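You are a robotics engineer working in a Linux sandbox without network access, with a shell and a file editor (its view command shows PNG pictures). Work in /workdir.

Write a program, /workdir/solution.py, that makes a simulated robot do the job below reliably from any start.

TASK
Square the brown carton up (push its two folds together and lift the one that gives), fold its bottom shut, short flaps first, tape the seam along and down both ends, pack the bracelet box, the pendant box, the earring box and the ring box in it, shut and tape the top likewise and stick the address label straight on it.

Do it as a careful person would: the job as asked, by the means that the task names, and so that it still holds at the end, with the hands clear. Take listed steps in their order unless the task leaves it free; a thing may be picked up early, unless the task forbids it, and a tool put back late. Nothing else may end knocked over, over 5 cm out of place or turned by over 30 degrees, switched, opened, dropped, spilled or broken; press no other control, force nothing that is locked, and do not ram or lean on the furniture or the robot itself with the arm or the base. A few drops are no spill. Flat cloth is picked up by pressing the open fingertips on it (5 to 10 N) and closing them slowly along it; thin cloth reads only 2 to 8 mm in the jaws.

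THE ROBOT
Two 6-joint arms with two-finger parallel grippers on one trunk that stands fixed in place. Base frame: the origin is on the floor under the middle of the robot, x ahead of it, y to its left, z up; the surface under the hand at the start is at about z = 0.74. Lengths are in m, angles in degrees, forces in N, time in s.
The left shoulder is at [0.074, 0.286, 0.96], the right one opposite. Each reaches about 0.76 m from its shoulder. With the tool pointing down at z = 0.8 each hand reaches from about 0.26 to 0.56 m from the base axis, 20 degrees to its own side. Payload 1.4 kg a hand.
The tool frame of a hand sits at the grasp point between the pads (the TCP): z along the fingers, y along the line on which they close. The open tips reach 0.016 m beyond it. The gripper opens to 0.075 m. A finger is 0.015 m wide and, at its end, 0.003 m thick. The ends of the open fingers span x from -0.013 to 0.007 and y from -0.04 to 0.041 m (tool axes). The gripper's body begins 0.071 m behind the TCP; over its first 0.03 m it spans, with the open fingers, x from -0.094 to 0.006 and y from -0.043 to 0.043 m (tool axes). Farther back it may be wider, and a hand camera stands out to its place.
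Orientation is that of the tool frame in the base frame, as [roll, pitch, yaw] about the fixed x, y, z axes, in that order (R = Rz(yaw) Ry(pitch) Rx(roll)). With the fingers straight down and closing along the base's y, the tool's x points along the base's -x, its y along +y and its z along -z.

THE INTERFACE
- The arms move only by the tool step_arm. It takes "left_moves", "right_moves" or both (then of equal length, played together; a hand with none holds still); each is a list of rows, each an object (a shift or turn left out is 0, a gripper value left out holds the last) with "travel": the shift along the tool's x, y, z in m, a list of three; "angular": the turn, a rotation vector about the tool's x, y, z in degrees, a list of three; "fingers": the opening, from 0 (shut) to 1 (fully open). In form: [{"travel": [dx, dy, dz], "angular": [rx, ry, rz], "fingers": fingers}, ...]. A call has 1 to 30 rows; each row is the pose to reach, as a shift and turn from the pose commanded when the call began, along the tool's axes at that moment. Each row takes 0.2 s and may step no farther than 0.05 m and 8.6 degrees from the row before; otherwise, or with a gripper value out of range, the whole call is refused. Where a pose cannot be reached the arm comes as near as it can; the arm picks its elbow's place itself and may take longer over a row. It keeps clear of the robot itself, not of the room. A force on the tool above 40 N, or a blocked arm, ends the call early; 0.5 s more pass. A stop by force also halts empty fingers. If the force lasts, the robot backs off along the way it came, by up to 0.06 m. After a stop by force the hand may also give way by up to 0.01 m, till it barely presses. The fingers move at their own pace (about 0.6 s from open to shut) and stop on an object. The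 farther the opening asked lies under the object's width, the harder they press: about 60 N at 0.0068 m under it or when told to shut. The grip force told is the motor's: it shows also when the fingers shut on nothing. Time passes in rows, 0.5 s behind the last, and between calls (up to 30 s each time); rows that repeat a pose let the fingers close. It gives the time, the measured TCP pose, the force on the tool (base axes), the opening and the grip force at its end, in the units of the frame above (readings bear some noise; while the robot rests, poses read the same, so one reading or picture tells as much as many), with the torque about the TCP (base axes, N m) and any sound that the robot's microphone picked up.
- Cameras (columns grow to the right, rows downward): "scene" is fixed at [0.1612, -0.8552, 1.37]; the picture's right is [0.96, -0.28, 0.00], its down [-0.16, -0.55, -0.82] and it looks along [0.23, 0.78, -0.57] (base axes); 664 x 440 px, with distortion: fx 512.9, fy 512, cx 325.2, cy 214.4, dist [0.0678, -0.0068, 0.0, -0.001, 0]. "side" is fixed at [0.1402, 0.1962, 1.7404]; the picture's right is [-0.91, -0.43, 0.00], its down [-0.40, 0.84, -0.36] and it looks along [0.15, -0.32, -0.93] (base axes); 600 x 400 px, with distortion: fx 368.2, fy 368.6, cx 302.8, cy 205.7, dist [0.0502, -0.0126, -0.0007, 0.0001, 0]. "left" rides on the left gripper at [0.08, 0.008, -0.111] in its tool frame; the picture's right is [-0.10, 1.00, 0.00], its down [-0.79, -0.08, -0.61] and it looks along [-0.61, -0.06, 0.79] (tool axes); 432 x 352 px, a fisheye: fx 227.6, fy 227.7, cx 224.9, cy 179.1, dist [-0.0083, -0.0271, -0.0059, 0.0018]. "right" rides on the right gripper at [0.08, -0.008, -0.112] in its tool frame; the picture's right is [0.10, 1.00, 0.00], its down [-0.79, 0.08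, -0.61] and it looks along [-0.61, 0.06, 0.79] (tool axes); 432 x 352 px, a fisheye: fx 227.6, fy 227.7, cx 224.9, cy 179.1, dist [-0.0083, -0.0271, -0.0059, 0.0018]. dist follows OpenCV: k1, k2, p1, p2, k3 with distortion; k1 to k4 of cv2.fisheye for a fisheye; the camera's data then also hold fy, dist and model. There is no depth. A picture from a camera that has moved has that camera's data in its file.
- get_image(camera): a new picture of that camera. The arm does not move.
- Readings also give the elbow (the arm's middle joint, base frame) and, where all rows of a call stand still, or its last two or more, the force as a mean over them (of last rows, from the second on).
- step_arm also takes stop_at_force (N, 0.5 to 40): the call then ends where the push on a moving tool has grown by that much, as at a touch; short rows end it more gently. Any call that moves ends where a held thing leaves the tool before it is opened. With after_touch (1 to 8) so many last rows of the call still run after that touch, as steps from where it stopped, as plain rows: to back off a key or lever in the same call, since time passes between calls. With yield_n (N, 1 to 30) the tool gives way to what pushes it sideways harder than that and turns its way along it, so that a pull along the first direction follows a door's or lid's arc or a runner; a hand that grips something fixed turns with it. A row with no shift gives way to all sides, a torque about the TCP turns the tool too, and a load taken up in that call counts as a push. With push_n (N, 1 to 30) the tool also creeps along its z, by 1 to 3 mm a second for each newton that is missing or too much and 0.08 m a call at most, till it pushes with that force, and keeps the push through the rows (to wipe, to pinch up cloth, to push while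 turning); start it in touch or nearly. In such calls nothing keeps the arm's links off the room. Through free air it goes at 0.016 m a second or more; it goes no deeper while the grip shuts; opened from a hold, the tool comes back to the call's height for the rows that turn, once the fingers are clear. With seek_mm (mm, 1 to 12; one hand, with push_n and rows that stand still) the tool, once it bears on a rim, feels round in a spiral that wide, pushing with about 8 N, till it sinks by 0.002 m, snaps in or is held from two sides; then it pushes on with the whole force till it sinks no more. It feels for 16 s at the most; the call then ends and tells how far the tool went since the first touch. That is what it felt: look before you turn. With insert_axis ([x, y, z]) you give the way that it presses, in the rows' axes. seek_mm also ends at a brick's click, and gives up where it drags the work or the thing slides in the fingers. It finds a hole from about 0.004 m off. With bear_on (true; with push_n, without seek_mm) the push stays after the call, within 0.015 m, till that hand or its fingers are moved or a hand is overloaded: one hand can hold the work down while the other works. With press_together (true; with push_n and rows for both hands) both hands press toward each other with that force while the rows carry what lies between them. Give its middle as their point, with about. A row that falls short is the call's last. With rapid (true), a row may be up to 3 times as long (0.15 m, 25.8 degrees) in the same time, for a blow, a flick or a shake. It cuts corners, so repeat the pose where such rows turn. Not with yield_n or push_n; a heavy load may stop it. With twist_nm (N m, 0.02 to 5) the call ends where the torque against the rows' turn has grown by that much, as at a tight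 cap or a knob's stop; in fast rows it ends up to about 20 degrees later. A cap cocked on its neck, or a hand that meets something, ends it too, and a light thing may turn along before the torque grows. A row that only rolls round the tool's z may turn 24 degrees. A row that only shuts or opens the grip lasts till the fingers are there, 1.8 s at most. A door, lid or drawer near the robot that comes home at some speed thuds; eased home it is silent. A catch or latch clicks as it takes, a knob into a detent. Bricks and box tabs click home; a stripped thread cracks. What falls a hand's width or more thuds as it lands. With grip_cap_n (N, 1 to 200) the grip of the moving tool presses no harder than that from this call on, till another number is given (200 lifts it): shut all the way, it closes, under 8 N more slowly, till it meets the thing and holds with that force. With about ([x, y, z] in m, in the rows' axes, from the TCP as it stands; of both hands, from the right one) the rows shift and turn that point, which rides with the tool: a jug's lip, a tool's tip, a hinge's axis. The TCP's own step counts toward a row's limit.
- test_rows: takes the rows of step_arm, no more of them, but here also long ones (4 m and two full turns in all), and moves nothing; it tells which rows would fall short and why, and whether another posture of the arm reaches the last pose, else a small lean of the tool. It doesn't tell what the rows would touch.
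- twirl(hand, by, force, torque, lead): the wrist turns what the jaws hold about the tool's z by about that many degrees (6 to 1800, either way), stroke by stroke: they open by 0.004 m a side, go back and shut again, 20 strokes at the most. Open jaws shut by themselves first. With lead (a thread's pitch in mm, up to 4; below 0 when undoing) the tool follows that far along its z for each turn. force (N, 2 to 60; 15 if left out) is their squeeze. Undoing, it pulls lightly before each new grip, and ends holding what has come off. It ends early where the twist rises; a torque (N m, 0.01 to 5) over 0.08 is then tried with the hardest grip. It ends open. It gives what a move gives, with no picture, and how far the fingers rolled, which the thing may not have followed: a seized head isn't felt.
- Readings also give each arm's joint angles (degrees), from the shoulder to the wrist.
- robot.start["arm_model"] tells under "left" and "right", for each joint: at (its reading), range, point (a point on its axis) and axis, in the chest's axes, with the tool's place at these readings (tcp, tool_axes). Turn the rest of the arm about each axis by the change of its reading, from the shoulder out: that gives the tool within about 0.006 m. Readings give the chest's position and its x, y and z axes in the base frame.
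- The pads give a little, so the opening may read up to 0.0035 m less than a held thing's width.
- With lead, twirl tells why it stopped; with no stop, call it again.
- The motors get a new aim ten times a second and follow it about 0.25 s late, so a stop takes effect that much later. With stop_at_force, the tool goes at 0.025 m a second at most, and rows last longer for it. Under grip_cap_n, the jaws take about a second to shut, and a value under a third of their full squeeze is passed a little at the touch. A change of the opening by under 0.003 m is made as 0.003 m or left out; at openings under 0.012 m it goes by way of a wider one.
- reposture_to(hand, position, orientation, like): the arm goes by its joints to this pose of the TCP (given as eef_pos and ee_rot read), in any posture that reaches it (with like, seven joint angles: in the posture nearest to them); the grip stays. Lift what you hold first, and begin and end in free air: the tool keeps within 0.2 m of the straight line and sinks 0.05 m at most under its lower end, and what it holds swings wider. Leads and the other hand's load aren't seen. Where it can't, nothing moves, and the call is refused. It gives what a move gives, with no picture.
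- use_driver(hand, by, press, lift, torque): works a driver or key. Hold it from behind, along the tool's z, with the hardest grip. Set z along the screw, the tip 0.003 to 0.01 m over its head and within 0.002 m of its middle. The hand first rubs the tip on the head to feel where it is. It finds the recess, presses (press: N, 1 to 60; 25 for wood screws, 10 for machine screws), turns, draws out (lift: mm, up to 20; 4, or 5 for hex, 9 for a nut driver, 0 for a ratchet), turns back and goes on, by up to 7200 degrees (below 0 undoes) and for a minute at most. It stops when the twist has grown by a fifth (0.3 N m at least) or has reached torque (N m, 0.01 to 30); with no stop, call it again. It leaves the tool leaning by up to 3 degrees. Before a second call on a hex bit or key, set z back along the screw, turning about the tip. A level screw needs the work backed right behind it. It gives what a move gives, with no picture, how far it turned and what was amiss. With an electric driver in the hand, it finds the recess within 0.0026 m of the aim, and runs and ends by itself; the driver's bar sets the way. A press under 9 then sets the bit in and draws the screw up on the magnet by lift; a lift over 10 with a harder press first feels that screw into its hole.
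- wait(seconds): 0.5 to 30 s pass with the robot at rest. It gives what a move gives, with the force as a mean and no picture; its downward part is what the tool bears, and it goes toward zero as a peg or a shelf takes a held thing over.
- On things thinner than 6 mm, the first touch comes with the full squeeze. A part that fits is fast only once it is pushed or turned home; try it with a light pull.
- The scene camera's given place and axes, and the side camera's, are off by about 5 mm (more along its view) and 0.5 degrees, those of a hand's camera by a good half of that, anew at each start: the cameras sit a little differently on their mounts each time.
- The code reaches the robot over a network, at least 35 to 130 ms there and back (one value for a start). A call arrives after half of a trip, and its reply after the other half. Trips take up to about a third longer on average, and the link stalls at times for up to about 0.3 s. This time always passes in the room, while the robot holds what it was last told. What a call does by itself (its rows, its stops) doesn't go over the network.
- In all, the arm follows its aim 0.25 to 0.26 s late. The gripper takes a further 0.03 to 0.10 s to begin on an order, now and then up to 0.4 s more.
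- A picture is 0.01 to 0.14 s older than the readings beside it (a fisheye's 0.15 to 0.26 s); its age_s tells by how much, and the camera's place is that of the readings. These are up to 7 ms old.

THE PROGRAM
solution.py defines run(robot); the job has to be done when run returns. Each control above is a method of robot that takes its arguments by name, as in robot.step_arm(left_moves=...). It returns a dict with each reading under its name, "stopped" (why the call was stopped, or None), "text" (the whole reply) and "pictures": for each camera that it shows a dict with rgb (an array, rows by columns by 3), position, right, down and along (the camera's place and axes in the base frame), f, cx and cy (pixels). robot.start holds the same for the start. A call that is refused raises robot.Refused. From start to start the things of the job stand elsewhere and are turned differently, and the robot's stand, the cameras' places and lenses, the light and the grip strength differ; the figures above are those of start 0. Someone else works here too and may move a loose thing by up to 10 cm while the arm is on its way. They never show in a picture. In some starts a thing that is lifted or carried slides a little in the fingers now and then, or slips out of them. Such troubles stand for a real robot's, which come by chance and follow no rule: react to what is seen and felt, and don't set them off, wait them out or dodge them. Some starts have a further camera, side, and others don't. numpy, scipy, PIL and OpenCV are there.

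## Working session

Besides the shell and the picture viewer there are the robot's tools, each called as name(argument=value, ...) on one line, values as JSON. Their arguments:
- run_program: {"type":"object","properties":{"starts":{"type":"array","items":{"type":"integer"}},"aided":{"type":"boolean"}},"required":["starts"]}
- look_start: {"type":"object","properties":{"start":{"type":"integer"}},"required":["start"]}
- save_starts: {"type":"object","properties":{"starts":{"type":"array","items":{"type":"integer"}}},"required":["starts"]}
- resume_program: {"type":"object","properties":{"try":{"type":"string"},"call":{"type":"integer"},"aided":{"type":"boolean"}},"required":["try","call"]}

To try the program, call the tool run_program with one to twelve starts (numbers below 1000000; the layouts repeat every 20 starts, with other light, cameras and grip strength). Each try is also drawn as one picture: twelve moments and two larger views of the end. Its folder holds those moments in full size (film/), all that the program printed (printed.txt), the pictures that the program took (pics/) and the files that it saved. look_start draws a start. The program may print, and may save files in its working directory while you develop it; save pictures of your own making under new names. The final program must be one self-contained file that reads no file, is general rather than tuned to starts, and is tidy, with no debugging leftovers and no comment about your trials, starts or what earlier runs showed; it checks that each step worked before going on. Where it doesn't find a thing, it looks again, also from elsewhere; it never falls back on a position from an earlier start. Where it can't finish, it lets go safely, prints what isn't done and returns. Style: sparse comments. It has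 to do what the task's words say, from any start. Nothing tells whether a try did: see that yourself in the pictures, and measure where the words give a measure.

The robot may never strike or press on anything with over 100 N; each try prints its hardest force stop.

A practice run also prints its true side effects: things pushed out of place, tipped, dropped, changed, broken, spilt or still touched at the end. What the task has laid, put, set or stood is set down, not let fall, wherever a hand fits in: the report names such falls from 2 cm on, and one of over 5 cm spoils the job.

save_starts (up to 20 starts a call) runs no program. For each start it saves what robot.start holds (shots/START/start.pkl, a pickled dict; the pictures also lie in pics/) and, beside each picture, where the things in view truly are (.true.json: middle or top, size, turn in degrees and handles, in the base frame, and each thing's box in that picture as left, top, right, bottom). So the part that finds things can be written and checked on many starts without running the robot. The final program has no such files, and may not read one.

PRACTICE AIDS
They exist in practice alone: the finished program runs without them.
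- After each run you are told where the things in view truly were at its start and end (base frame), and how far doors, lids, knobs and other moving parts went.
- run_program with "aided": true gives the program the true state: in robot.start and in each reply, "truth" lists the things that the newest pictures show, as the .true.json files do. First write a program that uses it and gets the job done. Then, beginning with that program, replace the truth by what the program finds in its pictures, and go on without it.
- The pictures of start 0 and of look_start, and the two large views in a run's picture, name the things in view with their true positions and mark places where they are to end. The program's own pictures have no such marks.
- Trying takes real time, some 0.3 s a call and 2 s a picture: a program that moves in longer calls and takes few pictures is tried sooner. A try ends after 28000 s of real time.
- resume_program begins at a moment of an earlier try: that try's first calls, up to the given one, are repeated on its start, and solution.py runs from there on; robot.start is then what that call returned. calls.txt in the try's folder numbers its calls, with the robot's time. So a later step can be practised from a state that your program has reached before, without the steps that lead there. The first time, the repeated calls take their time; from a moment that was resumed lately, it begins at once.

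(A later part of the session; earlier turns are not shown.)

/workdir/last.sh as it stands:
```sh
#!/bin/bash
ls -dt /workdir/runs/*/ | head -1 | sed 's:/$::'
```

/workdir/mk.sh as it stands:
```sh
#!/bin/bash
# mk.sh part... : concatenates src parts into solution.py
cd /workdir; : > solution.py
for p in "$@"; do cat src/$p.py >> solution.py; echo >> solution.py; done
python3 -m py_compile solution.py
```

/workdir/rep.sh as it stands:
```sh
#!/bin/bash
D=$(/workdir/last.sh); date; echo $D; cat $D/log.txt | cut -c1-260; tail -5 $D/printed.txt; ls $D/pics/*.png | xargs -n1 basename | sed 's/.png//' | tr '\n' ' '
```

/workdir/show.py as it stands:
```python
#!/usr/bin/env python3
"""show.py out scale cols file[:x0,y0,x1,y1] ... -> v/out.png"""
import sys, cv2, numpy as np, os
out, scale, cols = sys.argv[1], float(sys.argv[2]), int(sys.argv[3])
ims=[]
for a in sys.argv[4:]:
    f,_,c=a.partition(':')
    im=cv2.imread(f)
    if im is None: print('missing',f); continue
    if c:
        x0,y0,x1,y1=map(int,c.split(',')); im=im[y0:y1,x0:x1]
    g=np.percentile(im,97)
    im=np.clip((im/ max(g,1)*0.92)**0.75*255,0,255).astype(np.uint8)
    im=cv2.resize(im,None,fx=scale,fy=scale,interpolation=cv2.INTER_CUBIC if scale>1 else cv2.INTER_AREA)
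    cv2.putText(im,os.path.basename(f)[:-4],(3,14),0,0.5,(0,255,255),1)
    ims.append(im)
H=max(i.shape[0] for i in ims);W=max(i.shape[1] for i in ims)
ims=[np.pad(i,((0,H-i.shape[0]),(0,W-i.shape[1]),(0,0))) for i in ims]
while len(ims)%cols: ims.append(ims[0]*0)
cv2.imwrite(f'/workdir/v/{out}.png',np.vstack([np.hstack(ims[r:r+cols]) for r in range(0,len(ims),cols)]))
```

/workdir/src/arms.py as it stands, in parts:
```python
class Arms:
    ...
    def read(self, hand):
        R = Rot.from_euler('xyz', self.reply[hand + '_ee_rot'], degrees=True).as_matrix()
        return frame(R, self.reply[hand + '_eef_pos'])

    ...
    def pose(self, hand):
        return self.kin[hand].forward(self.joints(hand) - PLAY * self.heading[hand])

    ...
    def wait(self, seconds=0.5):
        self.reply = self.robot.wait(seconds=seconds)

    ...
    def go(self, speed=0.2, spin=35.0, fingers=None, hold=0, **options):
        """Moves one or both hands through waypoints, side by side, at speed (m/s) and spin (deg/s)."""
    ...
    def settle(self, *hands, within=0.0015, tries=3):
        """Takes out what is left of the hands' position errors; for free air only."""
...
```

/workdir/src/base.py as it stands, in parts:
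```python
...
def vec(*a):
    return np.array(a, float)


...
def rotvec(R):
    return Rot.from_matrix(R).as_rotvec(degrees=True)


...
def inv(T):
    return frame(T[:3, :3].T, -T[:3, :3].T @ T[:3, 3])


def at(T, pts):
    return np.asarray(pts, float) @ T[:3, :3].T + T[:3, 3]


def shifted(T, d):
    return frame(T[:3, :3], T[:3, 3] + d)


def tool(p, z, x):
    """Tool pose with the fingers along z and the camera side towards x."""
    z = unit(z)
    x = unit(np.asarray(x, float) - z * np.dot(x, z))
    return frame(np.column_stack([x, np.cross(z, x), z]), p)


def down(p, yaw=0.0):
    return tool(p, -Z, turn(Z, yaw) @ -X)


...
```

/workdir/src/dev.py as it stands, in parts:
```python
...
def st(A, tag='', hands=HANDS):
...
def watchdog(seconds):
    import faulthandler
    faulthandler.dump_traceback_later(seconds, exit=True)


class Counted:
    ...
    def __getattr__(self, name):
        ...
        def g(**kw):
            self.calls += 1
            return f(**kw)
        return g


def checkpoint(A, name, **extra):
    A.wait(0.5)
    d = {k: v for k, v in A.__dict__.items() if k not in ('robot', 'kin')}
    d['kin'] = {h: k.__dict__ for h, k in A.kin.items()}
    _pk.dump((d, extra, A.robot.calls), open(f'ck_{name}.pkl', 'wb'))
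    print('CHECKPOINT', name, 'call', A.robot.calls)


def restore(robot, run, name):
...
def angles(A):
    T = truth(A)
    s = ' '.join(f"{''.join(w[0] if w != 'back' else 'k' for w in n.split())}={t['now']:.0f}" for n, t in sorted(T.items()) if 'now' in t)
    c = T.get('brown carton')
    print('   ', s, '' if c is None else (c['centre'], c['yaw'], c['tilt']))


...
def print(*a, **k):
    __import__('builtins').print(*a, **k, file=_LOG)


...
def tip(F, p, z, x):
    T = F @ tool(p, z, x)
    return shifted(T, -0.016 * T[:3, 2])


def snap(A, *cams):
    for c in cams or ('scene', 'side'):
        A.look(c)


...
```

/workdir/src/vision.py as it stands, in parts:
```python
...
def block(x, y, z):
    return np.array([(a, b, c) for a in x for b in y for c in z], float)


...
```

```bash
cd /workdir && ./rep.sh
```

```text
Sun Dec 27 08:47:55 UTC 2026
/workdir/runs/014_start8
[60.5] down stop=None | l p[ 0.3   -0.137  0.769] lag[-4  4  9] 1.2d F[ 0  3 15] w0.0 | r p[ 0.398 -0.425  0.76 ] lag[-2 -1  5] 0.6d F[ 0 -2  7] w0.0
    kbf=0 kw=178 fbf=-0 lbf=0 lw=2 rbf=-0 rtf=-0 rw=2 ([0.415, -0.17, 0.742], -90.0, 0)
[62.4] touch stop=None | l p[ 0.3   -0.137  0.768] lag[-4  4  8] 1.2d F[-1  2 15] w0.0 | r p[ 0.401 -0.418  0.76 ] lag[  1 -14   4] 1.9d F[ 3 -9  2] w0.0
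    kbf=0 kw=178 fbf=-0 lbf=1 lw=2 rbf=-0 rtf=-0 rw=2 ([0.415, -0.17, 0.742], -90.0, 0)
[63.6] z0.012 stop=None | l p[ 0.3   -0.137  0.768] lag[-4  4  8] 1.2d F[-1  3 16] w0.0 | r p[ 0.401 -0.415  0.76 ] lag[  0 -16  -6] 2.8d F[  6 -10  -4] w0.0
    kbf=0 kw=178 fbf=-0 lbf=1 lw=2 rbf=-0 rtf=-0 rw=2 ([0.415, -0.17, 0.742], -90.0, 0)
[65.0] z0.025 stop=None | l p[ 0.3   -0.137  0.769] lag[-4  4  9] 1.2d F[-1  2 17] w0.0 | r p[ 0.403 -0.415  0.767] lag[  3 -17 -12] 3.5d F[ 2 -6 -7] w0.0
    kbf=0 kw=178 fbf=-0 lbf=1 lw=2 rbf=-0 rtf=-0 rw=2 ([0.416, -0.169, 0.749], -89.0, 3)
[66.4] z0.04 stop=None | l p[ 0.299 -0.137  0.77 ] lag[-5  4 10] 1.3d F[-1  4 16] w0.0 | r p[ 0.405 -0.413  0.782] lag[  5 -18 -12] 3.9d F[ 2 -6 -7] w0.0
    kbf=0 kw=178 fbf=-0 lbf=1 lw=2 rbf=-0 rtf=-0 rw=2 ([0.414, -0.167, 0.766], -89.0, 12)
[68.1] z0.06 stop=None | l p[ 0.298 -0.137  0.772] lag[-5  4 12] 1.5d F[-2  4 17] w0.0 | r p[ 0.406 -0.411  0.799] lag[  5 -21 -15] 4.6d F[ 1 -6 -8] w0.0
    kbf=0 kw=178 fbf=1 lbf=-0 lw=2 rbf=-0 rtf=-0 rw=2 ([0.41, -0.165, 0.785], -88.0, 22)
[71.4] left off stop=None | l p[ 0.305 -0.138  0.846] lag[ 1  4 -9] 1.1d F[ 0  0 -4] w0.0 | r p[ 0.397 -0.39   0.81 ] lag[-3 -1 -4] 0.8d F[ 1 -3 -4] w0.0
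    kbf=0 ktf=0 kw=178 fbf=0 ftf=-0 lbf=-0 ltf=0 lw=2 ([0.412, -0.15, 0.742], -90.0, 0)
[74.2] down stop=None | l p[ 0.305 -0.138  0.847] lag[ 2  3 -8] 0.9d F[ 2 -1 -4] w0.0 | r p[ 0.403 -0.418  0.767] lag[ 2  9 10] 2.7d F[-6  7  5] w0.0
    kbf=0 ktf=0 kw=178 fbf=0 ftf=-0 lbf=-0 ltf=0 lw=2 ([0.409, -0.17, 0.745], -88.0, 2)
054_scene 055_left 059_scene 
```

```bash
cd /workdir
cat > src/x.py <<'E'
def run(robot):
    watchdog(500)
    A,e=restore(robot,'005_start8','cal'); F=e['F']; a=F[:3,0]
    L=lambda a,b,z: tip(F,(a,b,z),(0.45,0.0,-1),(-0.7,-0.7,0))
    R=lambda a,z,b=-0.108: tip(F,(a,b,z),(-0.5,0.1,-1),-Y)
    C=lambda t,r=0.13: R(0.1+r*np.cos(np.radians(t)),r*np.sin(np.radians(t)))
    A.go(left=[L(0.015,-0.107,0.16),L(0.015,-0.107,0.03)],right=[R(0.255,0.16),R(0.255,0.03)],fingers=0,hold=1)
    A.go(left=L(0.015,-0.107,0.008),right=R(0.25,0.002),speed=0.03,hold=1); st(A,'down')
    A.go(left=L(0.015,-0.107,0.008),speed=0.03,hold=2,push=dict(left=-Z*15)); st(A,'press'); angles(A)
    A.go(right=C(1),speed=0.02,hold=1); st(A,'touch'); angles(A)
    for t in (8,15,22,30):
        A.go(right=C(t),speed=0.03,hold=1); st(A,f't{t}'); angles(A)
    snap(A,'scene','left')
    checkpoint(A,'sq',F=F)
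    A.go(left=L(0.015,-0.125,0.1),push=dict(left=Z*0),speed=0.05,hold=2); st(A,'left off'); angles(A)
    A.go(right=R(0.255,0.04),speed=0.05,hold=2); st(A,'down'); angles(A)
    A.wait(3); snap(A,'scene'); A.wait(); angles(A)
E
./mk.sh base arms vision survey dev x
```

```text
(no output)
```

resume_program(try="005_start8", call=34, aided=true)

```text
start 8: the program ran to its end; ended at 81 s after 16 calls; force stops 0; side effects: none; picture: runs/015_start8/film.png
truly, at the start (base frame, m): brown carton middle [0.415, -0.17, 0.742], turned -90.0 degrees; bracelet box middle [0.6, -0.24, 0.753], turned -88.0 degrees; brown carton inside top [0.373, -0.17, 0.813], turned -90.0 degrees; pendant box middle [0.588, -0.088, 0.755], turned -180.0 degrees; earring box middle [0.335, 0.187, 0.754], turned 80.0 degrees; ring box middle [0.381, 0.097, 0.759], turned 13.0 degrees; address label middle [0.548, 0.035, 0.815], turned -90.0 degrees; care box middle [0.425, 0.405, 0.755], turned -90.0 degrees; brown carton left bottom flap middle [0.335, -0.14, 0.748], turned to 0.0 degrees (shut 90.0, open 0.0); brown carton front bottom flap middle [0.331, -0.17, 0.742], turned to 0.0 degrees (shut 90.0, open 0.0); brown carton left wall middle [0.415, -0.14, 0.748], turned to 2.0 degrees (shut 90.0, open 0.0); brown carton back bottom flap middle [0.331, -0.31, 0.751], turned to 0.0 degrees (shut 90.0, open 0.0); brown carton right bottom flap middle [0.335, -0.34, 0.744], turned to -0.0 degrees (shut 90.0, open 0.0); brown carton back wall middle [0.415, -0.31, 0.751], turned to 178.0 degrees (shut 90.0, open 0.0); brown carton left top flap middle [0.495, -0.14, 0.748], turned to 0.0 degrees (shut 90.0, open 0.0); brown carton right wall middle [0.415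, -0.34, 0.744], turned to 2.0 degrees (shut 90.0, open 0.0)
truly, at the end (base frame, m): brown carton middle [0.406, -0.159, 0.742], turned -91.0 degrees; bracelet box middle [0.6, -0.24, 0.753], turned -88.0 degrees; brown carton inside top [0.364, -0.158, 0.814], turned -91.0 degrees; pendant box middle [0.588, -0.088, 0.755], turned -180.0 degrees; earring box middle [0.335, 0.187, 0.754], turned 80.0 degrees; ring box middle [0.381, 0.097, 0.759], turned 13.0 degrees; address label middle [0.548, 0.035, 0.815], turned -90.0 degrees; brown carton front bottom flap middle [0.322, -0.157, 0.742], turned to -0.1 degrees (shut 90.0, open 0.0); brown carton left bottom flap middle [0.326, -0.127, 0.748], turned to 0.5 degrees (shut 90.0, open 0.0); brown carton right bottom flap middle [0.321, -0.327, 0.745], turned to 0.9 degrees (shut 90.0, open 0.0); brown carton back bottom flap middle [0.318, -0.297, 0.751], turned to -1.0 degrees (shut 90.0, open 0.0); brown carton left wall middle [0.406, -0.129, 0.748], turned to 2.0 degrees (shut 90.0, open 0.0); brown carton back wall middle [0.402, -0.299, 0.751], turned to 178.0 degrees (shut 90.0, open 0.0); red tape gun middle [0.449, -0.523, 0.769], turned 5.0 degrees; brown carton left top flap middle [0.486, -0.131, 0.748], turned to 0.0 degrees (shut 90.0, open 0.0); brown carton front top flap middle [0.489, -0.161, 0.742], turned to 0.2 degrees (shut 90.0, open 0.0)
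truly, parts that move: brown carton left bottom flap turns from 90 (shut) to 0 (open) degrees: 0 at the start, 0 to 0.7 on the way, 0.5 at the end; brown carton front bottom flap turns from 90 (shut) to 0 (open) degrees: 0 at the start, -0.2 to 0 on the way, -0.1 at the end; brown carton left wall turns from 90 (shut) to 0 (open) degrees: 2 at the start, 2 to 2 on the way, 2 at the end; brown carton back bottom flap turns from 90 (shut) to 0 (open) degrees: 0 at the start, -2.6 to 0 on the way, -1 at the end; brown carton right bottom flap turns from 90 (shut) to 0 (open) degrees: -0 at the start, -0 to 2.9 on the way, 0.9 at the end; brown carton back wall turns from 90 (shut) to 0 (open) degrees: 178 at the start, 178 to 178 on the way, 178 at the end; brown carton left top flap turns from 90 (shut) to 0 (open) degrees: 0 at the start, 0 to 0 on the way, 0 at the end; brown carton right wall turns from 90 (shut) to 0 (open) degrees: 2 at the start, 2 to 2 on the way, 2 at the end
```

```bash
cd /workdir && ./rep.sh
```

```text
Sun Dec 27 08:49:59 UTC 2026
/workdir/runs/015_start8
[60.3] down stop=None | l p[ 0.303 -0.175  0.772] lag[0 0 9] 0.4d F[ 3 -2  7] w0.0 | r p[ 0.302 -0.426  0.76 ] lag[-3 -2  4] 0.4d F[-1 -4  8] w0.0
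[61.6] press stop=None | l p[ 0.301 -0.175  0.768] lag[-3  0  6] 0.8d F[ 0  4 19] w0.0 | r p[ 0.302 -0.426  0.76 ] lag[-3 -2  4] 0.4d F[-2 -3  6] w0.0
    kbf=0 kw=178 fbf=-0 ftf=-0 lbf=1 ltf=0 lw=2 rbf=0 rw=2 ([0.415, -0.17, 0.742], -90.0, 0)
[63.4] touch stop=None | l p[ 0.302 -0.174  0.768] lag[-2  1  6] 0.8d F[-2  7 20] w0.0 | r p[ 0.305 -0.418  0.76 ] lag[  0 -14   3] 2.7d F[ 2 -9  2] w0.0
    kbf=0 kw=178 fbf=-0 ftf=-0 lbf=1 ltf=0 lw=2 rbf=0 rw=2 ([0.415, -0.17, 0.742], -90.0, 0)
[64.9] t8 stop=None | l p[ 0.301 -0.174  0.768] lag[-2  1  6] 0.9d F[-2  6 21] w0.0 | r p[ 0.306 -0.415  0.764] lag[  0 -13  -8] 2.7d F[ 2 -7 -7] w0.0
    kbf=-3 kw=178 fbf=-0 ftf=0 lbf=1 ltf=0 lw=2 rbf=3 rw=2 ([0.415, -0.17, 0.742], -90.0, 0)
[66.3] t15 stop=None | l p[ 0.301 -0.174  0.767] lag[-3  1  5] 1.0d F[-2  7 20] w0.0 | r p[ 0.304 -0.4    0.785] lag[-1 -1 -3] 0.4d F[ 3 -4 -4] w0.0
    kbf=-1 kw=178 fbf=-0 ftf=0 lbf=1 ltf=0 lw=2 rbf=1 rw=2 ([0.415, -0.17, 0.742], -90.0, 0)
[67.7] t22 stop=None | l p[ 0.301 -0.174  0.767] lag[-3  1  5] 1.0d F[-2  6 18] w0.0 | r p[ 0.302 -0.395  0.801] lag[-3  0 -2] 0.6d F[ 3 -5 -4] w0.0
    kbf=-1 kw=178 fbf=-0 ftf=0 lbf=1 ltf=0 lw=2 rbf=1 rw=2 ([0.415, -0.17, 0.742], -90.0, 0)
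[69.4] t30 stop=None | l p[ 0.301 -0.174  0.767] lag[-3  1  5] 1.0d F[-2  6 20] w0.0 | r p[ 0.303 -0.387  0.816] lag[-2 -1 -3] 0.3d F[ 3 -5 -3] w0.0
    kbf=-1 kw=178 fbf=-0 ftf=0 lbf=1 ltf=0 lw=2 rbf=1 rw=2 ([0.415, -0.17, 0.742], -90.0, 0)
CHECKPOINT sq call 45
[73.8] left off stop=None | l p[ 0.288 -0.172  0.847] lag[ 2  3 -8] 1.0d F[ 1  1 -4] w0.0 | r p[ 0.303 -0.387  0.816] lag[-2  0 -3] 0.4d F[ 4 -5 -3] w0.0
    kbf=-1 ktf=0 kw=178 fbf=-0 lbf=0 ltf=0 lw=2 rbf=1 rw=2 ([0.406, -0.159, 0.742], -91.0, 0)
[75.9] down stop=None | l p[ 0.288 -0.173  0.848] lag[ 2  3 -7] 0.9d F[ 1  0 -4] w0.0 | r p[ 0.306 -0.428  0.794] lag[0 1 0] 0.3d F[-5  6  2] w0.0
    kbf=-1 kw=178 fbf=-0 lbf=0 ltf=0 lw=2 rbf=1 rw=2 ([0.406, -0.159, 0.742], -91.0, 0)
    kbf=-1 ktf=0 kw=178 fbf=-0 ftf=0 lbf=0 ltf=0 lw=2 ([0.406, -0.159, 0.742], -91.0, 0)
055_scene 056_left 062_scene 
```

```bash
cd /workdir && ./show.py a 1.6 2 runs/015_start8/pics/056_left.png runs/015_start8/pics/055_scene.png:120,60,560,412
```

```text
(no output)
```

View /workdir/v/a.png

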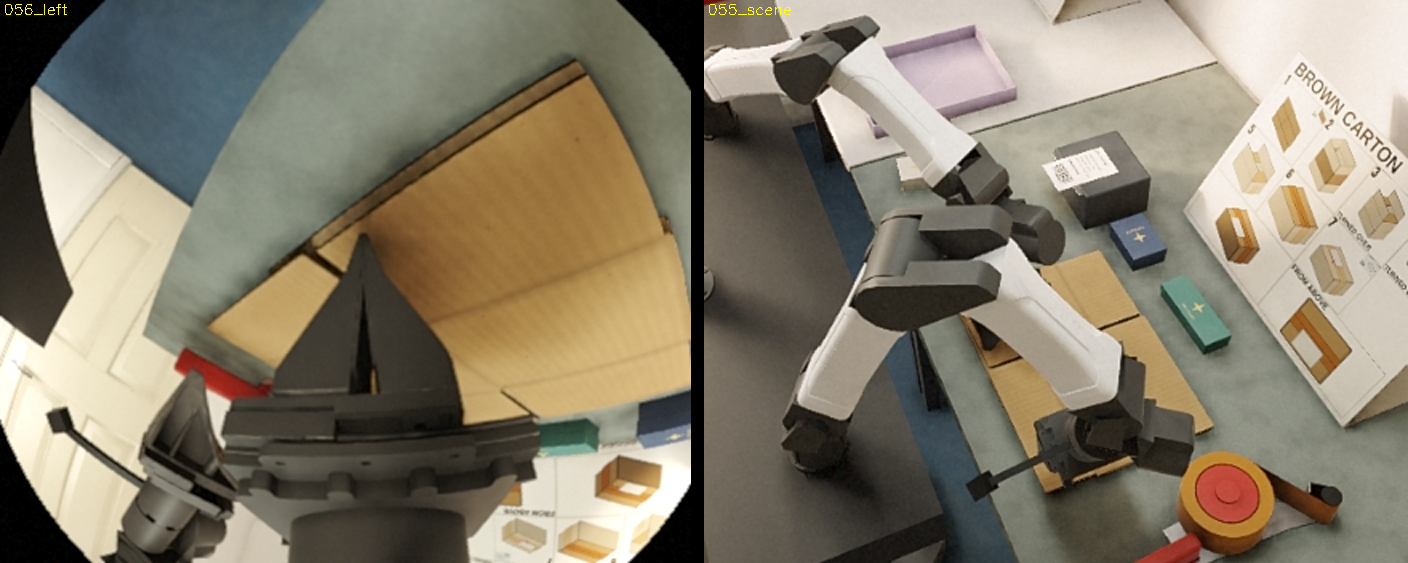

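```bash
cd /workdir
cat > src/x.py <<'E'
CORN=block((-0.005,0.007),(-0.0025,0.0025),(0.016,))
def run(robot):
    watchdog(500)
    A,e=restore(robot,'005_start8','cal'); F=e['F']; a=F[:3,0]
    TL=tool((0,0,0),(0.3,0.4,-1),(-1,0.15,0)); cl=CORN[np.argmax(at(TL,CORN)@vec(0,1,-0.5))]
    print(at(TL,CORN)-at(TL,cl))
    L=lambda a,b,z: F@shifted(TL,vec(a,b,z)-at(TL,cl))
    def where(tag):
        p=at(inv(F)@A.pose('left'),cl); st(A,tag); print('      corner',np.round(p*1000,1)); return p
    R=lambda a,z,b=-0.1: tip(F,(a,b,z),(-0.5,0.1,-1),-Y)
    C=lambda t,r=0.128: R(0.1+r*np.cos(np.radians(t)),r*np.sin(np.radians(t)))
    A.go(left=[L(0.0,-0.135,0.16),L(0.0,-0.135,0.03)],right=[R(0.255,0.16),R(0.255,0.03)],fingers=0,hold=1)
    A.go(left=L(0.0,-0.135,-0.003),right=R(0.25,0.002),speed=0.03,hold=1); z0=where('down')[2]
    A.go(left=L(0.0,-0.13,z0+0.007),speed=0.02,hold=1); p=where('up')
    d=z0+0.0055-p[2]
    A.go(left=L(0.0,-0.123,z0+0.007+d),speed=0.02,hold=1); p=where('adv')
    d+=z0+0.0055-p[2]
    A.go(left=L(0.0,-0.109,z0+0.007+d),speed=0.02,hold=1); p=where('adv'); angles(A)
    A.go(left=L(0.0,-0.107,z0-0.004),speed=0.02,hold=1); p=where('land'); angles(A)
    A.go(left=L(0.0,-0.107,z0),speed=0.02,hold=2,push=dict(left=-Z*13)); p=where('press'); angles(A)
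    snap(A,'left')
    A.go(right=C(1),speed=0.02,hold=1); st(A,'touch'); angles(A)
    for t in (8,15,22,30):
        A.go(right=C(t),speed=0.03,hold=1); st(A,f't{t}'); angles(A)
    snap(A,'scene','left')
    checkpoint(A,'sq',F=F)
    A.go(right=R(0.26,0.06),speed=0.05,hold=2); st(A,'off'); angles(A)
    A.wait(3); snap(A,'scene'); A.wait(); angles(A)
E
./mk.sh base arms vision survey dev x
```

```text
(no output)
```

resume_program(try="005_start8", call=34, aided=true)

```text
start 8: the program ran to its end; ended at 90 s after 20 calls; force stops 0; side effects: none; picture: runs/016_start8/film.png
truly, at the start (base frame, m): brown carton middle [0.415, -0.17, 0.742], turned -90.0 degrees; bracelet box middle [0.6, -0.24, 0.753], turned -88.0 degrees; brown carton inside top [0.373, -0.17, 0.813], turned -90.0 degrees; pendant box middle [0.588, -0.088, 0.755], turned -180.0 degrees; earring box middle [0.335, 0.187, 0.754], turned 80.0 degrees; ring box middle [0.381, 0.097, 0.759], turned 13.0 degrees; address label middle [0.548, 0.035, 0.815], turned -90.0 degrees; care box middle [0.425, 0.405, 0.755], turned -90.0 degrees; brown carton left bottom flap middle [0.335, -0.14, 0.748], turned to 0.0 degrees (shut 90.0, open 0.0); brown carton front bottom flap middle [0.331, -0.17, 0.742], turned to 0.0 degrees (shut 90.0, open 0.0); brown carton left wall middle [0.415, -0.14, 0.748], turned to 2.0 degrees (shut 90.0, open 0.0); brown carton back bottom flap middle [0.331, -0.31, 0.751], turned to 0.0 degrees (shut 90.0, open 0.0); brown carton right bottom flap middle [0.335, -0.34, 0.744], turned to -0.0 degrees (shut 90.0, open 0.0); brown carton back wall middle [0.415, -0.31, 0.751], turned to 178.0 degrees (shut 90.0, open 0.0); brown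 carton left top flap middle [0.495, -0.14, 0.748], turned to 0.0 degrees (shut 90.0, open 0.0); brown carton right wall middle [0.415, -0.34, 0.744], turned to 2.0 degrees (shut 90.0, open 0.0)
truly, at the end (base frame, m): brown carton middle [0.415, -0.17, 0.742], turned -90.0 degrees; bracelet box middle [0.6, -0.24, 0.753], turned -88.0 degrees; brown carton inside top [0.373, -0.17, 0.813], turned -90.0 degrees; pendant box middle [0.588, -0.088, 0.755], turned -180.0 degrees; earring box middle [0.335, 0.187, 0.754], turned 80.0 degrees; ring box middle [0.381, 0.097, 0.759], turned 13.0 degrees; address label middle [0.548, 0.035, 0.815], turned -90.0 degrees; brown carton left bottom flap middle [0.335, -0.14, 0.748], turned to 0.0 degrees (shut 90.0, open 0.0); brown carton front bottom flap middle [0.331, -0.17, 0.742], turned to 0.0 degrees (shut 90.0, open 0.0); brown carton right bottom flap middle [0.335, -0.34, 0.744], turned to -0.0 degrees (shut 90.0, open 0.0); brown carton left wall middle [0.415, -0.14, 0.748], turned to 2.0 degrees (shut 90.0, open 0.0); brown carton back bottom flap middle [0.331, -0.31, 0.751], turned to 0.0 degrees (shut 90.0, open 0.0); brown carton back wall middle [0.415, -0.31, 0.751], turned to 178.0 degrees (shut 90.0, open 0.0); red tape gun middle [0.449, -0.523, 0.769], turned 5.0 degrees; brown carton left top flap middle [0.495, -0.14, 0.748], turned to 0.0 degrees (shut 90.0, open 0.0); brown carton front top flap middle [0.499, -0.17, 0.742], turned to 0.0 degrees (shut 90.0, open 0.0)
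truly, parts that move: brown carton left bottom flap turns from 90 (shut) to 0 (open) degrees: 0 at the start, 0 to 0 on the way, 0 at the end; brown carton front bottom flap turns from 90 (shut) to 0 (open) degrees: 0 at the start, 0 to 0 on the way, 0 at the end; brown carton left wall turns from 90 (shut) to 0 (open) degrees: 2 at the start, 2 to 2 on the way, 2 at the end; brown carton back bottom flap turns from 90 (shut) to 0 (open) degrees: 0 at the start, 0 to 0 on the way, 0 at the end; brown carton right bottom flap turns from 90 (shut) to 0 (open) degrees: -0 at the start, -0 to -0 on the way, -0 at the end; brown carton back wall turns from 90 (shut) to 0 (open) degrees: 178 at the start, 178 to 178 on the way, 178 at the end; brown carton left top flap turns from 90 (shut) to 0 (open) degrees: 0 at the start, 0 to 0 on the way, 0 at the end; brown carton right wall turns from 90 (shut) to 0 (open) degrees: 2 at the start, 2 to 2 on the way, 2 at the end
```

```bash
cd /workdir && ./rep.sh
```

```text
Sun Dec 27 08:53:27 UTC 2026
/workdir/runs/016_start8
[[ 0.0108 -0.0073  0.0003]
 [ 0.0114 -0.0028  0.0023]
 [-0.0007 -0.0045 -0.002 ]
 [ 0.      0.      0.    ]]
[61.2] down stop=None | l p[ 0.267 -0.167  0.8  ] lag[ 1  2 49] 0.6d F[2 0 4] w0.0 | r p[ 0.311 -0.425  0.793] lag[-2 -1 37] 0.2d F[ 0 -3  4] w0.0
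      corner [  -2.6 -134.3   45.7]
[64.9] up stop=None | l p[ 0.272 -0.171  0.845] lag[ 1 -2 38] 1.0d F[ 0  1 -5] w0.0 | r p[ 0.311 -0.424  0.793] lag[-2  0 37] 0.2d F[-2 -1  3] w0.0
      corner [   1.6 -129.1   90.3]
[67.8] adv stop=None | l p[ 0.276 -0.169  0.817] lag[-2  0 49] 0.8d F[-1 -1  4] w0.0 | r p[ 0.311 -0.424  0.793] lag[-2  0 37] 0.2d F[ 1 -1  3] w0.0
      corner [  -0.6 -124.6   62.7]
[69.6] adv stop=None | l p[ 0.289 -0.171  0.806] lag[-3 -2 49] 0.6d F[-5 12  2] w0.0 | r p[ 0.311 -0.423  0.793] lag[-3  1 37] 0.3d F[ 0 -2  3] w0.0
      corner [   1.7 -111.9   51.2]
    kbf=0 kw=178 fbf=0 lbf=0 lw=2 rbf=-0 rtf=-0 rw=2 ([0.415, -0.17, 0.742], -90.0, 0)
[72.5] land stop=None | l p[ 0.291 -0.172  0.833] lag[-3 -3 37] 1.2d F[-2  0 -5] w0.0 | r p[ 0.311 -0.423  0.793] lag[-3  1 37] 0.3d F[-1 -1  2] w0.0
      corner [   3.2 -110.6   78.4]
    kbf=0 kw=178 fbf=0 lbf=0 lw=2 rbf=-0 rtf=-0 rw=2 ([0.415, -0.17, 0.742], -90.0, 0)
[73.9] press stop=None | l p[ 0.278 -0.162  0.82 ] lag[-16   6  19] 5.5d F[ 0 -5  1] w0.0 | r p[ 0.311 -0.423  0.793] lag[-3  1 36] 0.4d F[ 0 -2  3] w0.0
      corner [  -7.3 -124.1   64.6]
    kbf=0 kw=178 fbf=0 lbf=0 lw=2 rbf=-0 rtf=-0 rw=2 ([0.415, -0.17, 0.742], -90.0, 0)
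[76.1] touch stop=None | l p[ 0.278 -0.162  0.82 ] lag[-16   7  19] 5.7d F[ 0 -5  1] w0.0 | r p[ 0.311 -0.403  0.791] lag[-2 -1 35] 0.9d F[ 4 -6 -3] w0.0
    kbf=0 kw=178 fbf=0 lbf=0 lw=2 rbf=-0 rtf=-0 rw=2 ([0.415, -0.17, 0.742], -90.0, 0)
[77.6] t8 stop=None | l p[ 0.278 -0.162  0.82 ] lag[-16   7  19] 5.7d F[ 1 -5  2] w0.0 | r p[ 0.311 -0.401  0.806] lag[-2  0 34] 0.6d F[ 2 -4 -3] w0.0
    kbf=0 kw=178 fbf=0 lbf=0 lw=2 rbf=-0 rtf=-0 rw=2 ([0.415, -0.17, 0.742], -90.0, 0)
[79.1] t15 stop=None | l p[ 0.278 -0.161  0.819] lag[-16   8  19] 5.8d F[ 1 -4  1] w0.0 | r p[ 0.307 -0.395  0.821] lag[-6  2 34] 1.3d F[-1 -1 -5] w0.0
    kbf=0 kw=178 fbf=0 lbf=0 lw=2 rbf=-0 rtf=-0 rw=2 ([0.415, -0.17, 0.742], -90.0, 0)
[80.5] t22 stop=None | l p[ 0.278 -0.161  0.819] lag[-16   8  19] 5.7d F[ 0 -4  1] w0.0 | r p[ 0.305 -0.39   0.834] lag[-8  3 32] 1.9d F[-1 -1 -4] w0.0
    kbf=0 kw=178 fbf=0 lbf=0 lw=2 rbf=-0 rtf=-0 rw=2 ([0.415, -0.17, 0.742], -90.0, 0)
[81.9] t30 stop=None | l p[ 0.278 -0.161  0.819] lag[-16   8  19] 5.7d F[ 0 -3  2] w0.0 | r p[ 0.305 -0.383  0.85 ] lag[-8  2 32] 1.5d F[ 0 -2 -3] w0.0
    kbf=0 kw=178 fbf=0 lbf=0 ltf=0 lw=2 rbf=-0 rtf=-0 rw=2 ([0.415, -0.17, 0.742], -90.0, 0)
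CHECKPOINT sq call 50
[85.4] off stop=None | l p[ 0.278 -0.161  0.819] lag[-16   8  18] 5.9d F[ 0 -2  1] w0.0 | r p[ 0.315 -0.434  0.851] lag[ 1  0 37] 0.2d F[-4  6  0] w0.0
    kbf=0 kw=178 fbf=0 lbf=0 ltf=0 lw=2 rbf=-0 rw=2 ([0.415, -0.17, 0.742], -90.0, 0)
    kbf=0 ktf=0 kw=178 fbf=0 ftf=0 lbf=0 ltf=0 lw=2 ([0.415, -0.17, 0.742], -90.0, 0)
055_left 062_scene 063_left 068_scene 
```

```bash
cd /workdir && python3 - <<'E'
s=open('/workdir/src/dev.py').read()
s=s.replace("""            self.calls += 1
            return f(**kw)
""","""            self.calls += 1
            r = f(**kw)
            if name != 'get_image':
                odd = [l for l in r['text'].split('\\n') if not l.startswith(('time', 'left_', 'right_', 'chest', 'left joints', 'right joints', 'truth')) and l.strip()]
                if odd: print('   TEXT', self.calls, ' / '.join(odd)[:400])
            return r
""")
open('/workdir/src/dev.py','w').write(s)
s=open('/workdir/src/x.py').read()
s=s.replace("fingers=0,hold=1)\n","fingers=0,hold=1); where('above'); print(list(A.reply)); return\n",1)
open('/workdir/src/y.py','w').write(s)
E
./mk.sh base arms vision survey dev y
```

```text
(no output)
```

resume_program(try="005_start8", call=34)

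```text
start 8: the program ran to its end; ended at 59 s after 1 calls; force stops 0; side effects: none; picture: runs/017_start8/film.png
truly, at the start (base frame, m): brown carton middle [0.415, -0.17, 0.742], turned -90.0 degrees; bracelet box middle [0.6, -0.24, 0.753], turned -88.0 degrees; brown carton inside top [0.373, -0.17, 0.813], turned -90.0 degrees; pendant box middle [0.588, -0.088, 0.755], turned -180.0 degrees; earring box middle [0.335, 0.187, 0.754], turned 80.0 degrees; ring box middle [0.381, 0.097, 0.759], turned 13.0 degrees; address label middle [0.548, 0.035, 0.815], turned -90.0 degrees; care box middle [0.425, 0.405, 0.755], turned -90.0 degrees; brown carton left bottom flap middle [0.335, -0.14, 0.748], turned to 0.0 degrees (shut 90.0, open 0.0); brown carton front bottom flap middle [0.331, -0.17, 0.742], turned to 0.0 degrees (shut 90.0, open 0.0); brown carton left wall middle [0.415, -0.14, 0.748], turned to 2.0 degrees (shut 90.0, open 0.0); brown carton back bottom flap middle [0.331, -0.31, 0.751], turned to 0.0 degrees (shut 90.0, open 0.0); brown carton right bottom flap middle [0.335, -0.34, 0.744], turned to -0.0 degrees (shut 90.0, open 0.0); brown carton back wall middle [0.415, -0.31, 0.751], turned to 178.0 degrees (shut 90.0, open 0.0); brown carton left top flap middle [0.495, -0.14, 0.748], turned to 0.0 degrees (shut 90.0, open 0.0); brown carton right wall middle [0.415, -0.34, 0.744], turned to 2.0 degrees (shut 90.0, open 0.0)
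truly, at the end (base frame, m): brown carton middle [0.415, -0.17, 0.742], turned -90.0 degrees; bracelet box middle [0.6, -0.24, 0.753], turned -88.0 degrees; brown carton inside top [0.373, -0.17, 0.813], turned -90.0 degrees; pendant box middle [0.588, -0.088, 0.755], turned -180.0 degrees; earring box middle [0.335, 0.187, 0.754], turned 80.0 degrees; ring box middle [0.381, 0.097, 0.759], turned 13.0 degrees; address label middle [0.548, 0.035, 0.815], turned -90.0 degrees; brown carton left bottom flap middle [0.335, -0.14, 0.748], turned to 0.0 degrees (shut 90.0, open 0.0); brown carton front bottom flap middle [0.331, -0.17, 0.742], turned to 0.0 degrees (shut 90.0, open 0.0); brown carton right bottom flap middle [0.335, -0.34, 0.744], turned to -0.0 degrees (shut 90.0, open 0.0); brown carton back bottom flap middle [0.331, -0.31, 0.751], turned to 0.0 degrees (shut 90.0, open 0.0); brown carton left wall middle [0.415, -0.14, 0.748], turned to 2.0 degrees (shut 90.0, open 0.0); brown carton back wall middle [0.415, -0.31, 0.751], turned to 178.0 degrees (shut 90.0, open 0.0); red tape gun middle [0.449, -0.523, 0.769], turned 5.0 degrees; brown carton back top flap middle [0.499, -0.31, 0.751], turned to 0.0 degrees (shut 90.0, open 0.0); brown carton left top flap middle [0.495, -0.14, 0.748], turned to 0.0 degrees (shut 90.0, open 0.0)
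truly, parts that move: brown carton left bottom flap turns from 90 (shut) to 0 (open) degrees: 0 at the start, 0 to 0 on the way, 0 at the end; brown carton front bottom flap turns from 90 (shut) to 0 (open) degrees: 0 at the start, 0 to 0 on the way, 0 at the end; brown carton left wall turns from 90 (shut) to 0 (open) degrees: 2 at the start, 2 to 2 on the way, 2 at the end; brown carton back bottom flap turns from 90 (shut) to 0 (open) degrees: 0 at the start, 0 to 0 on the way, 0 at the end; brown carton right bottom flap turns from 90 (shut) to 0 (open) degrees: -0 at the start, -0 to -0 on the way, -0 at the end; brown carton back wall turns from 90 (shut) to 0 (open) degrees: 178 at the start, 178 to 178 on the way, 178 at the end; brown carton left top flap turns from 90 (shut) to 0 (open) degrees: 0 at the start, 0 to 0 on the way, 0 at the end; brown carton right wall turns from 90 (shut) to 0 (open) degrees: 2 at the start, 2 to 2 on the way, 2 at the end
```

```bash
cd /workdir && ./rep.sh
```

```text
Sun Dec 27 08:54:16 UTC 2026
/workdir/runs/017_start8
[[ 0.0108 -0.0073  0.0003]
 [ 0.0114 -0.0028  0.0023]
 [-0.0007 -0.0045 -0.002 ]
 [ 0.      0.      0.    ]]
   TEXT 35 left hand out of reach, approached as far as the arm can: row 21 (row 21: the arm would meet the robot's body; short by 0.008 m and 0.0 degrees)
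[58.9] above stop=None | l p[ 0.264 -0.159  0.825] lag[-2 11 40] 2.4d F[ 1 -1  2] w0.0 | r p[ 0.306 -0.425  0.822] lag[-7  4 37] 2.4d F[0 0 1] w0.0
      corner [ -11.5 -136.8   70. ]
['stopped', 'text', 'time', 'left_eef_pos', 'left_ee_rot', 'left_ft_force', 'left_moment', 'left_grip_width', 'left_finger_force', 'left_joint angles', 'left_elbow', 'left hand out of reach, approached as far as the arm can', 'right_eef_pos', 'right_ee_rot', 'ls: cannot access '/workdir/runs/017_start8/pics/*.png': No such file or directory
basename: missing operand
Try 'basename --help' for more information.
```

```bash
cd /workdir && cat > src/y.py <<'E'
def run(robot):
    watchdog(500)
    A,e=restore(robot,'005_start8','cal'); F=e['F']; a=F[:3,0]
    def test(h,poses,tag):
        rows=[]
        for T in poses:
            D=inv(A.sent[h])@T; rows.append({'travel':D[:3,3].tolist(),'angular':rotvec(D[:3,:3]).tolist()})
        r=robot.test_rows(**{h+'_moves':rows}); print(tag,'|',r['text'][:420].replace('\n',' / '))
    for y in (0.0,):
      for z in (0.70,0.76,0.82,0.88,0.94):
        for name,zz,xx in (('cam back',-Z,-X),('cam side',-Z,Y)):
            test('left',[tool((x,y,z),zz,xx) for x in np.arange(0.34,0.04,-0.01)],f'{name} y{y} z{z} x=.35-.01*row')
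    test('left',[tool((x,0.0,0.78),(1,0,-1),Y) for x in np.arange(0.44,0.14,-0.01)],f'pitched45 x=.45-.01row')
    test('right',[tool((x,-0.5,0.78),-Z,Y*-1) for x in np.arange(0.34,0.04,-0.01)],f'right y-.5')
    test('right',[tool((x,-0.3,0.78),-Z,Y*-1) for x in np.arange(0.34,0.04,-0.01)],f'right y-.3')
    print(A.pose('left'),A.pose('right'))
    test('right',[down((0.35,y,0.92)) for y in np.arange(-0.1,0.5,0.02)],f'other arm y=-.12+.02row')
E
./mk.sh base arms vision survey dev y
```

```text
(no output)
```

resume_program(try="005_start8", call=34)

```text
start 8: the program crashed; ended at 54 s after 1 calls; force stops 0; side effects: none; picture: runs/018_start8/film.png
truly, at the start (base frame, m): brown carton middle [0.415, -0.17, 0.742], turned -90.0 degrees; bracelet box middle [0.6, -0.24, 0.753], turned -88.0 degrees; brown carton inside top [0.373, -0.17, 0.813], turned -90.0 degrees; pendant box middle [0.588, -0.088, 0.755], turned -180.0 degrees; earring box middle [0.335, 0.187, 0.754], turned 80.0 degrees; ring box middle [0.381, 0.097, 0.759], turned 13.0 degrees; address label middle [0.548, 0.035, 0.815], turned -90.0 degrees; care box middle [0.425, 0.405, 0.755], turned -90.0 degrees; brown carton left bottom flap middle [0.335, -0.14, 0.748], turned to 0.0 degrees (shut 90.0, open 0.0); brown carton front bottom flap middle [0.331, -0.17, 0.742], turned to 0.0 degrees (shut 90.0, open 0.0); brown carton left wall middle [0.415, -0.14, 0.748], turned to 2.0 degrees (shut 90.0, open 0.0); brown carton back bottom flap middle [0.331, -0.31, 0.751], turned to 0.0 degrees (shut 90.0, open 0.0); brown carton right bottom flap middle [0.335, -0.34, 0.744], turned to -0.0 degrees (shut 90.0, open 0.0); brown carton back wall middle [0.415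, -0.31, 0.751], turned to 178.0 degrees (shut 90.0, open 0.0); brown carton left top flap middle [0.495, -0.14, 0.748], turned to 0.0 degrees (shut 90.0, open 0.0); brown carton right wall middle [0.415, -0.34, 0.744], turned to 2.0 degrees (shut 90.0, open 0.0)
truly, at the end (base frame, m): brown carton middle [0.415, -0.17, 0.742], turned -90.0 degrees; bracelet box middle [0.6, -0.24, 0.753], turned -88.0 degrees; brown carton inside top [0.373, -0.17, 0.813], turned -90.0 degrees; pendant box middle [0.588, -0.088, 0.755], turned -180.0 degrees; earring box middle [0.335, 0.187, 0.754], turned 80.0 degrees; ring box middle [0.381, 0.097, 0.759], turned 13.0 degrees; address label middle [0.548, 0.035, 0.815], turned -90.0 degrees; brown carton back bottom flap middle [0.331, -0.31, 0.751], turned to 0.0 degrees (shut 90.0, open 0.0); brown carton right bottom flap middle [0.335, -0.34, 0.744], turned to -0.0 degrees (shut 90.0, open 0.0); care box middle [0.425, 0.405, 0.755], turned -90.0 degrees; brown carton back wall middle [0.415, -0.31, 0.751], turned to 178.0 degrees (shut 90.0, open 0.0); brown carton right wall middle [0.415, -0.34, 0.744], turned to 2.0 degrees (shut 90.0, open 0.0); brown carton right top flap middle [0.495, -0.34, 0.744], turned to -0.0 degrees (shut 90.0, open 0.0); brown carton back top flap middle [0.499, -0.31, 0.751], turned to 0.0 degrees (shut 90.0, open 0.0); red tape gun middle [0.449, -0.523, 0.769], turned 5.0 degrees; brown carton front bottom flap middle [0.331, -0.17, 0.742], turned to 0.0 degrees (shut 90.0, open 0.0)
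truly, parts that move: brown carton left bottom flap turns from 90 (shut) to 0 (open) degrees: 0 at the start, 0 to 0 on the way, 0 at the end; brown carton front bottom flap turns from 90 (shut) to 0 (open) degrees: 0 at the start, 0 to 0 on the way, 0 at the end; brown carton left wall turns from 90 (shut) to 0 (open) degrees: 2 at the start, 2 to 2 on the way, 2 at the end; brown carton back bottom flap turns from 90 (shut) to 0 (open) degrees: 0 at the start, 0 to 0 on the way, 0 at the end; brown carton right bottom flap turns from 90 (shut) to 0 (open) degrees: -0 at the start, -0 to -0 on the way, -0 at the end; brown carton back wall turns from 90 (shut) to 0 (open) degrees: 178 at the start, 178 to 178 on the way, 178 at the end; brown carton left top flap turns from 90 (shut) to 0 (open) degrees: 0 at the start, 0 to 0 on the way, 0 at the end; brown carton right wall turns from 90 (shut) to 0 (open) degrees: 2 at the start, 2 to 2 on the way, 2 at the end
Traceback (most recent call last):
  File "solution.py", line 648, in run
    test('left',[tool((x,y,z),zz,xx) for x in np.arange(0.34,0.04,-0.01)],f'{name} y{y} z{z} x=.35-.01*row')
    ~~~~^^^^^^^^^^^^^^^^^^^^^^^^^^^^^^^^^^^^^^^^^^^^^^^^^^^^^^^^^^^^^^^^^^^^^^^^^^^^^^^^^^^^^^^^^^^^^^^^^^^^
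  File "solution.py", line 644, in test
    r=robot.test_rows(**{h+'_moves':rows}); print(tag,'|',r['text'][:420].replace('\n',' / '))
Refused: the rows must be a list of 1 to 30 entries
```

```bash
cd /workdir && cat $(./last.sh)/log.txt | cut -c1-470
```

```text
(no output)
```

```bash
cd /workdir && sed -i 's/for T in poses:/for T in poses[:30]:/' src/y.py && ./mk.sh base arms vision survey dev y
```

```text
(no output)
```

resume_program(try="005_start8", call=34)

```text
start 8: the program ran to its end; ended at 56 s after 14 calls; force stops 0; side effects: none; picture: runs/019_start8/film.png
truly, at the start (base frame, m): brown carton middle [0.415, -0.17, 0.742], turned -90.0 degrees; bracelet box middle [0.6, -0.24, 0.753], turned -88.0 degrees; brown carton inside top [0.373, -0.17, 0.813], turned -90.0 degrees; pendant box middle [0.588, -0.088, 0.755], turned -180.0 degrees; earring box middle [0.335, 0.187, 0.754], turned 80.0 degrees; ring box middle [0.381, 0.097, 0.759], turned 13.0 degrees; address label middle [0.548, 0.035, 0.815], turned -90.0 degrees; care box middle [0.425, 0.405, 0.755], turned -90.0 degrees; brown carton left bottom flap middle [0.335, -0.14, 0.748], turned to 0.0 degrees (shut 90.0, open 0.0); brown carton front bottom flap middle [0.331, -0.17, 0.742], turned to 0.0 degrees (shut 90.0, open 0.0); brown carton left wall middle [0.415, -0.14, 0.748], turned to 2.0 degrees (shut 90.0, open 0.0); brown carton back bottom flap middle [0.331, -0.31, 0.751], turned to 0.0 degrees (shut 90.0, open 0.0); brown carton right bottom flap middle [0.335, -0.34, 0.744], turned to -0.0 degrees (shut 90.0, open 0.0); brown carton back wall middle [0.415, -0.31, 0.751], turned to 178.0 degrees (shut 90.0, open 0.0); brown carton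 left top flap middle [0.495, -0.14, 0.748], turned to 0.0 degrees (shut 90.0, open 0.0); brown carton right wall middle [0.415, -0.34, 0.744], turned to 2.0 degrees (shut 90.0, open 0.0)
truly, at the end (base frame, m): brown carton middle [0.415, -0.17, 0.742], turned -90.0 degrees; bracelet box middle [0.6, -0.24, 0.753], turned -88.0 degrees; brown carton inside top [0.373, -0.17, 0.813], turned -90.0 degrees; pendant box middle [0.588, -0.088, 0.755], turned -180.0 degrees; earring box middle [0.335, 0.187, 0.754], turned 80.0 degrees; ring box middle [0.381, 0.097, 0.759], turned 13.0 degrees; address label middle [0.548, 0.035, 0.815], turned -90.0 degrees; brown carton back bottom flap middle [0.331, -0.31, 0.751], turned to 0.0 degrees (shut 90.0, open 0.0); brown carton right bottom flap middle [0.335, -0.34, 0.744], turned to -0.0 degrees (shut 90.0, open 0.0); care box middle [0.425, 0.405, 0.755], turned -90.0 degrees; brown carton back wall middle [0.415, -0.31, 0.751], turned to 178.0 degrees (shut 90.0, open 0.0); brown carton right wall middle [0.415, -0.34, 0.744], turned to 2.0 degrees (shut 90.0, open 0.0); brown carton right top flap middle [0.495, -0.34, 0.744], turned to -0.0 degrees (shut 90.0, open 0.0); brown carton back top flap middle [0.499, -0.31, 0.751], turned to 0.0 degrees (shut 90.0, open 0.0); red tape gun middle [0.449, -0.523, 0.769], turned 5.0 degrees; brown carton front bottom flap middle [0.331, -0.17, 0.742], turned to 0.0 degrees (shut 90.0, open 0.0)
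truly, parts that move: brown carton left bottom flap turns from 90 (shut) to 0 (open) degrees: 0 at the start, 0 to 0 on the way, 0 at the end; brown carton front bottom flap turns from 90 (shut) to 0 (open) degrees: 0 at the start, 0 to 0 on the way, 0 at the end; brown carton left wall turns from 90 (shut) to 0 (open) degrees: 2 at the start, 2 to 2 on the way, 2 at the end; brown carton back bottom flap turns from 90 (shut) to 0 (open) degrees: 0 at the start, 0 to 0 on the way, 0 at the end; brown carton right bottom flap turns from 90 (shut) to 0 (open) degrees: -0 at the start, -0 to -0 on the way, -0 at the end; brown carton back wall turns from 90 (shut) to 0 (open) degrees: 178 at the start, 178 to 178 on the way, 178 at the end; brown carton left top flap turns from 90 (shut) to 0 (open) degrees: 0 at the start, 0 to 0 on the way, 0 at the end; brown carton right wall turns from 90 (shut) to 0 (open) degrees: 2 at the start, 2 to 2 on the way, 2 at the end
```

```bash
cd /workdir && cat $(./last.sh)/log.txt | cut -c1-400
```

```text
cam back y0.0 z0.7 x=.35-.01*row | left hand would fall short: row 9, 10, 11, 12, 13, 14, 15, 16, 17, 18, 19, 20, 21, 22, 23, 24, 25, 26, 27, 28, 29, 30 (row 9: the arm would meet the robot's body; short by 0.006 m and 0.0 degrees; no clear posture reaches the last pose from here)
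cam side y0.0 z0.7 x=.35-.01*row | left hand would fall short: row 17, 18, 19, 20, 21, 22, 23, 24, 25, 26, 27, 28, 29, 30 (row 17: the arm would meet the robot's body; short by 0.012 m and 0.0 degrees; no clear posture reaches the last pose from here)
cam back y0.0 z0.76 x=.35-.01*row | left hand would fall short: row 19, 20, 21, 22, 23, 24, 25, 26, 27, 28, 29, 30 (row 19: the arm would meet the robot's body; short by 0.01 m and 0.0 degrees; no clear posture reaches the last pose from here)
cam side y0.0 z0.76 x=.35-.01*row | left hand would fall short: row 13, 14, 15, 16, 17, 18, 19, 20, 21, 22, 23, 24, 25, 26, 27, 28, 29, 30 (row 13: the arm would meet the robot's body; short by 0.008 m and 0.0 degrees; no clear posture reaches the last pose from here)
cam back y0.0 z0.82 x=.35-.01*row | left hand would fall short: row 19, 20, 21, 22, 23, 24, 25, 26, 27, 28, 29, 30 (row 19: the arm would meet the robot's body; short by 0.01 m and 0.0 degrees; no clear posture reaches the last pose from here)
cam side y0.0 z0.82 x=.35-.01*row | left hand would fall short: row 14, 15, 16, 17, 18, 19, 20, 21, 22, 23, 24, 25, 26, 27, 28, 29, 30 (row 14: the arm would meet the robot's body; short by 0.01 m and 0.0 degrees; no clear posture reaches the last pose from here)
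cam back y0.0 z0.88 x=.35-.01*row | left hand would fall short: row 27, 28, 29, 30 (row 27: the arm would meet the robot's body; short by 0.006 m and 0.0 degrees; no clear posture reaches the last pose from here; it does with the tool turned by [0.0, 30.0, 0.0] degrees about the base axes)
cam side y0.0 z0.88 x=.35-.01*row | every row is in reach
cam back y0.0 z0.94 x=.35-.01*row | left hand would fall short: row 27, 28, 29, 30 (row 27: the arm would meet the robot's body; short by 0.006 m and 0.0 degrees; no clear posture reaches the last pose from here; it does with the tool turned by [-11.0, 11.0, 0.0] degrees about the base axes)
cam side y0.0 z0.94 x=.35-.01*row | every row is in reach
pitched45 x=.45-.01row | left hand would fall short: row 18, 19, 20, 21, 22, 23, 24, 25, 26, 27, 28, 29, 30 (row 18: the arm would meet the robot's body; short by 0.012 m and 0.0 degrees; no clear posture reaches the last pose from here)
right y-.5 | right hand would fall short: row 2, 3, 4, 5, 6, 7, 8, 9, 10, 11, 12, 13, 14, 15, 16, 17, 18, 19, 20, 21, 22, 23, 24, 25, 26, 27, 28, 29, 30 (row 2: joint 6 at its end (1 is at the shoulder); short by 0.009 m and 1.0 degrees; no clear posture reaches the last pose from here)
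right y-.3 | right hand would fall short: row 13, 14, 15, 16, 17, 18, 19, 20, 21, 22, 23, 24, 25, 26, 27, 28, 29, 30 (row 13: the arm would meet the robot's body; short by 0.008 m and 0.0 degrees; no clear posture reaches the last pose from here)
[[-0.9659 -0.256  -0.0388  0.2924]
 [-0.2554  0.9666 -0.0201  0.3711]
 [ 0.0426 -0.0096 -0.999   0.9766]
 [ 0.      0.      0.      1.    ]] [[-0.9792  0.1966  0.0499  0.3122]
 [ 0.196   0.9805 -0.0168 -0.367 ]
 [-0.0522 -0.0066 -0.9986  0.9791]
 [ 0.      0.      0.      1.    ]]
other arm y=-.12+.02row | right hand would fall short: row 9, 10, 11, 12, 13, 14, 15, 16, 17, 18, 19, 20, 21, 22, 23, 24, 25, 26, 27, 28, 29, 30 (row 9: joint 4 at its end (1 is at the shoulder); short by 0.006 m and 0.0 degrees; no clear posture reaches the last pose from here)
```

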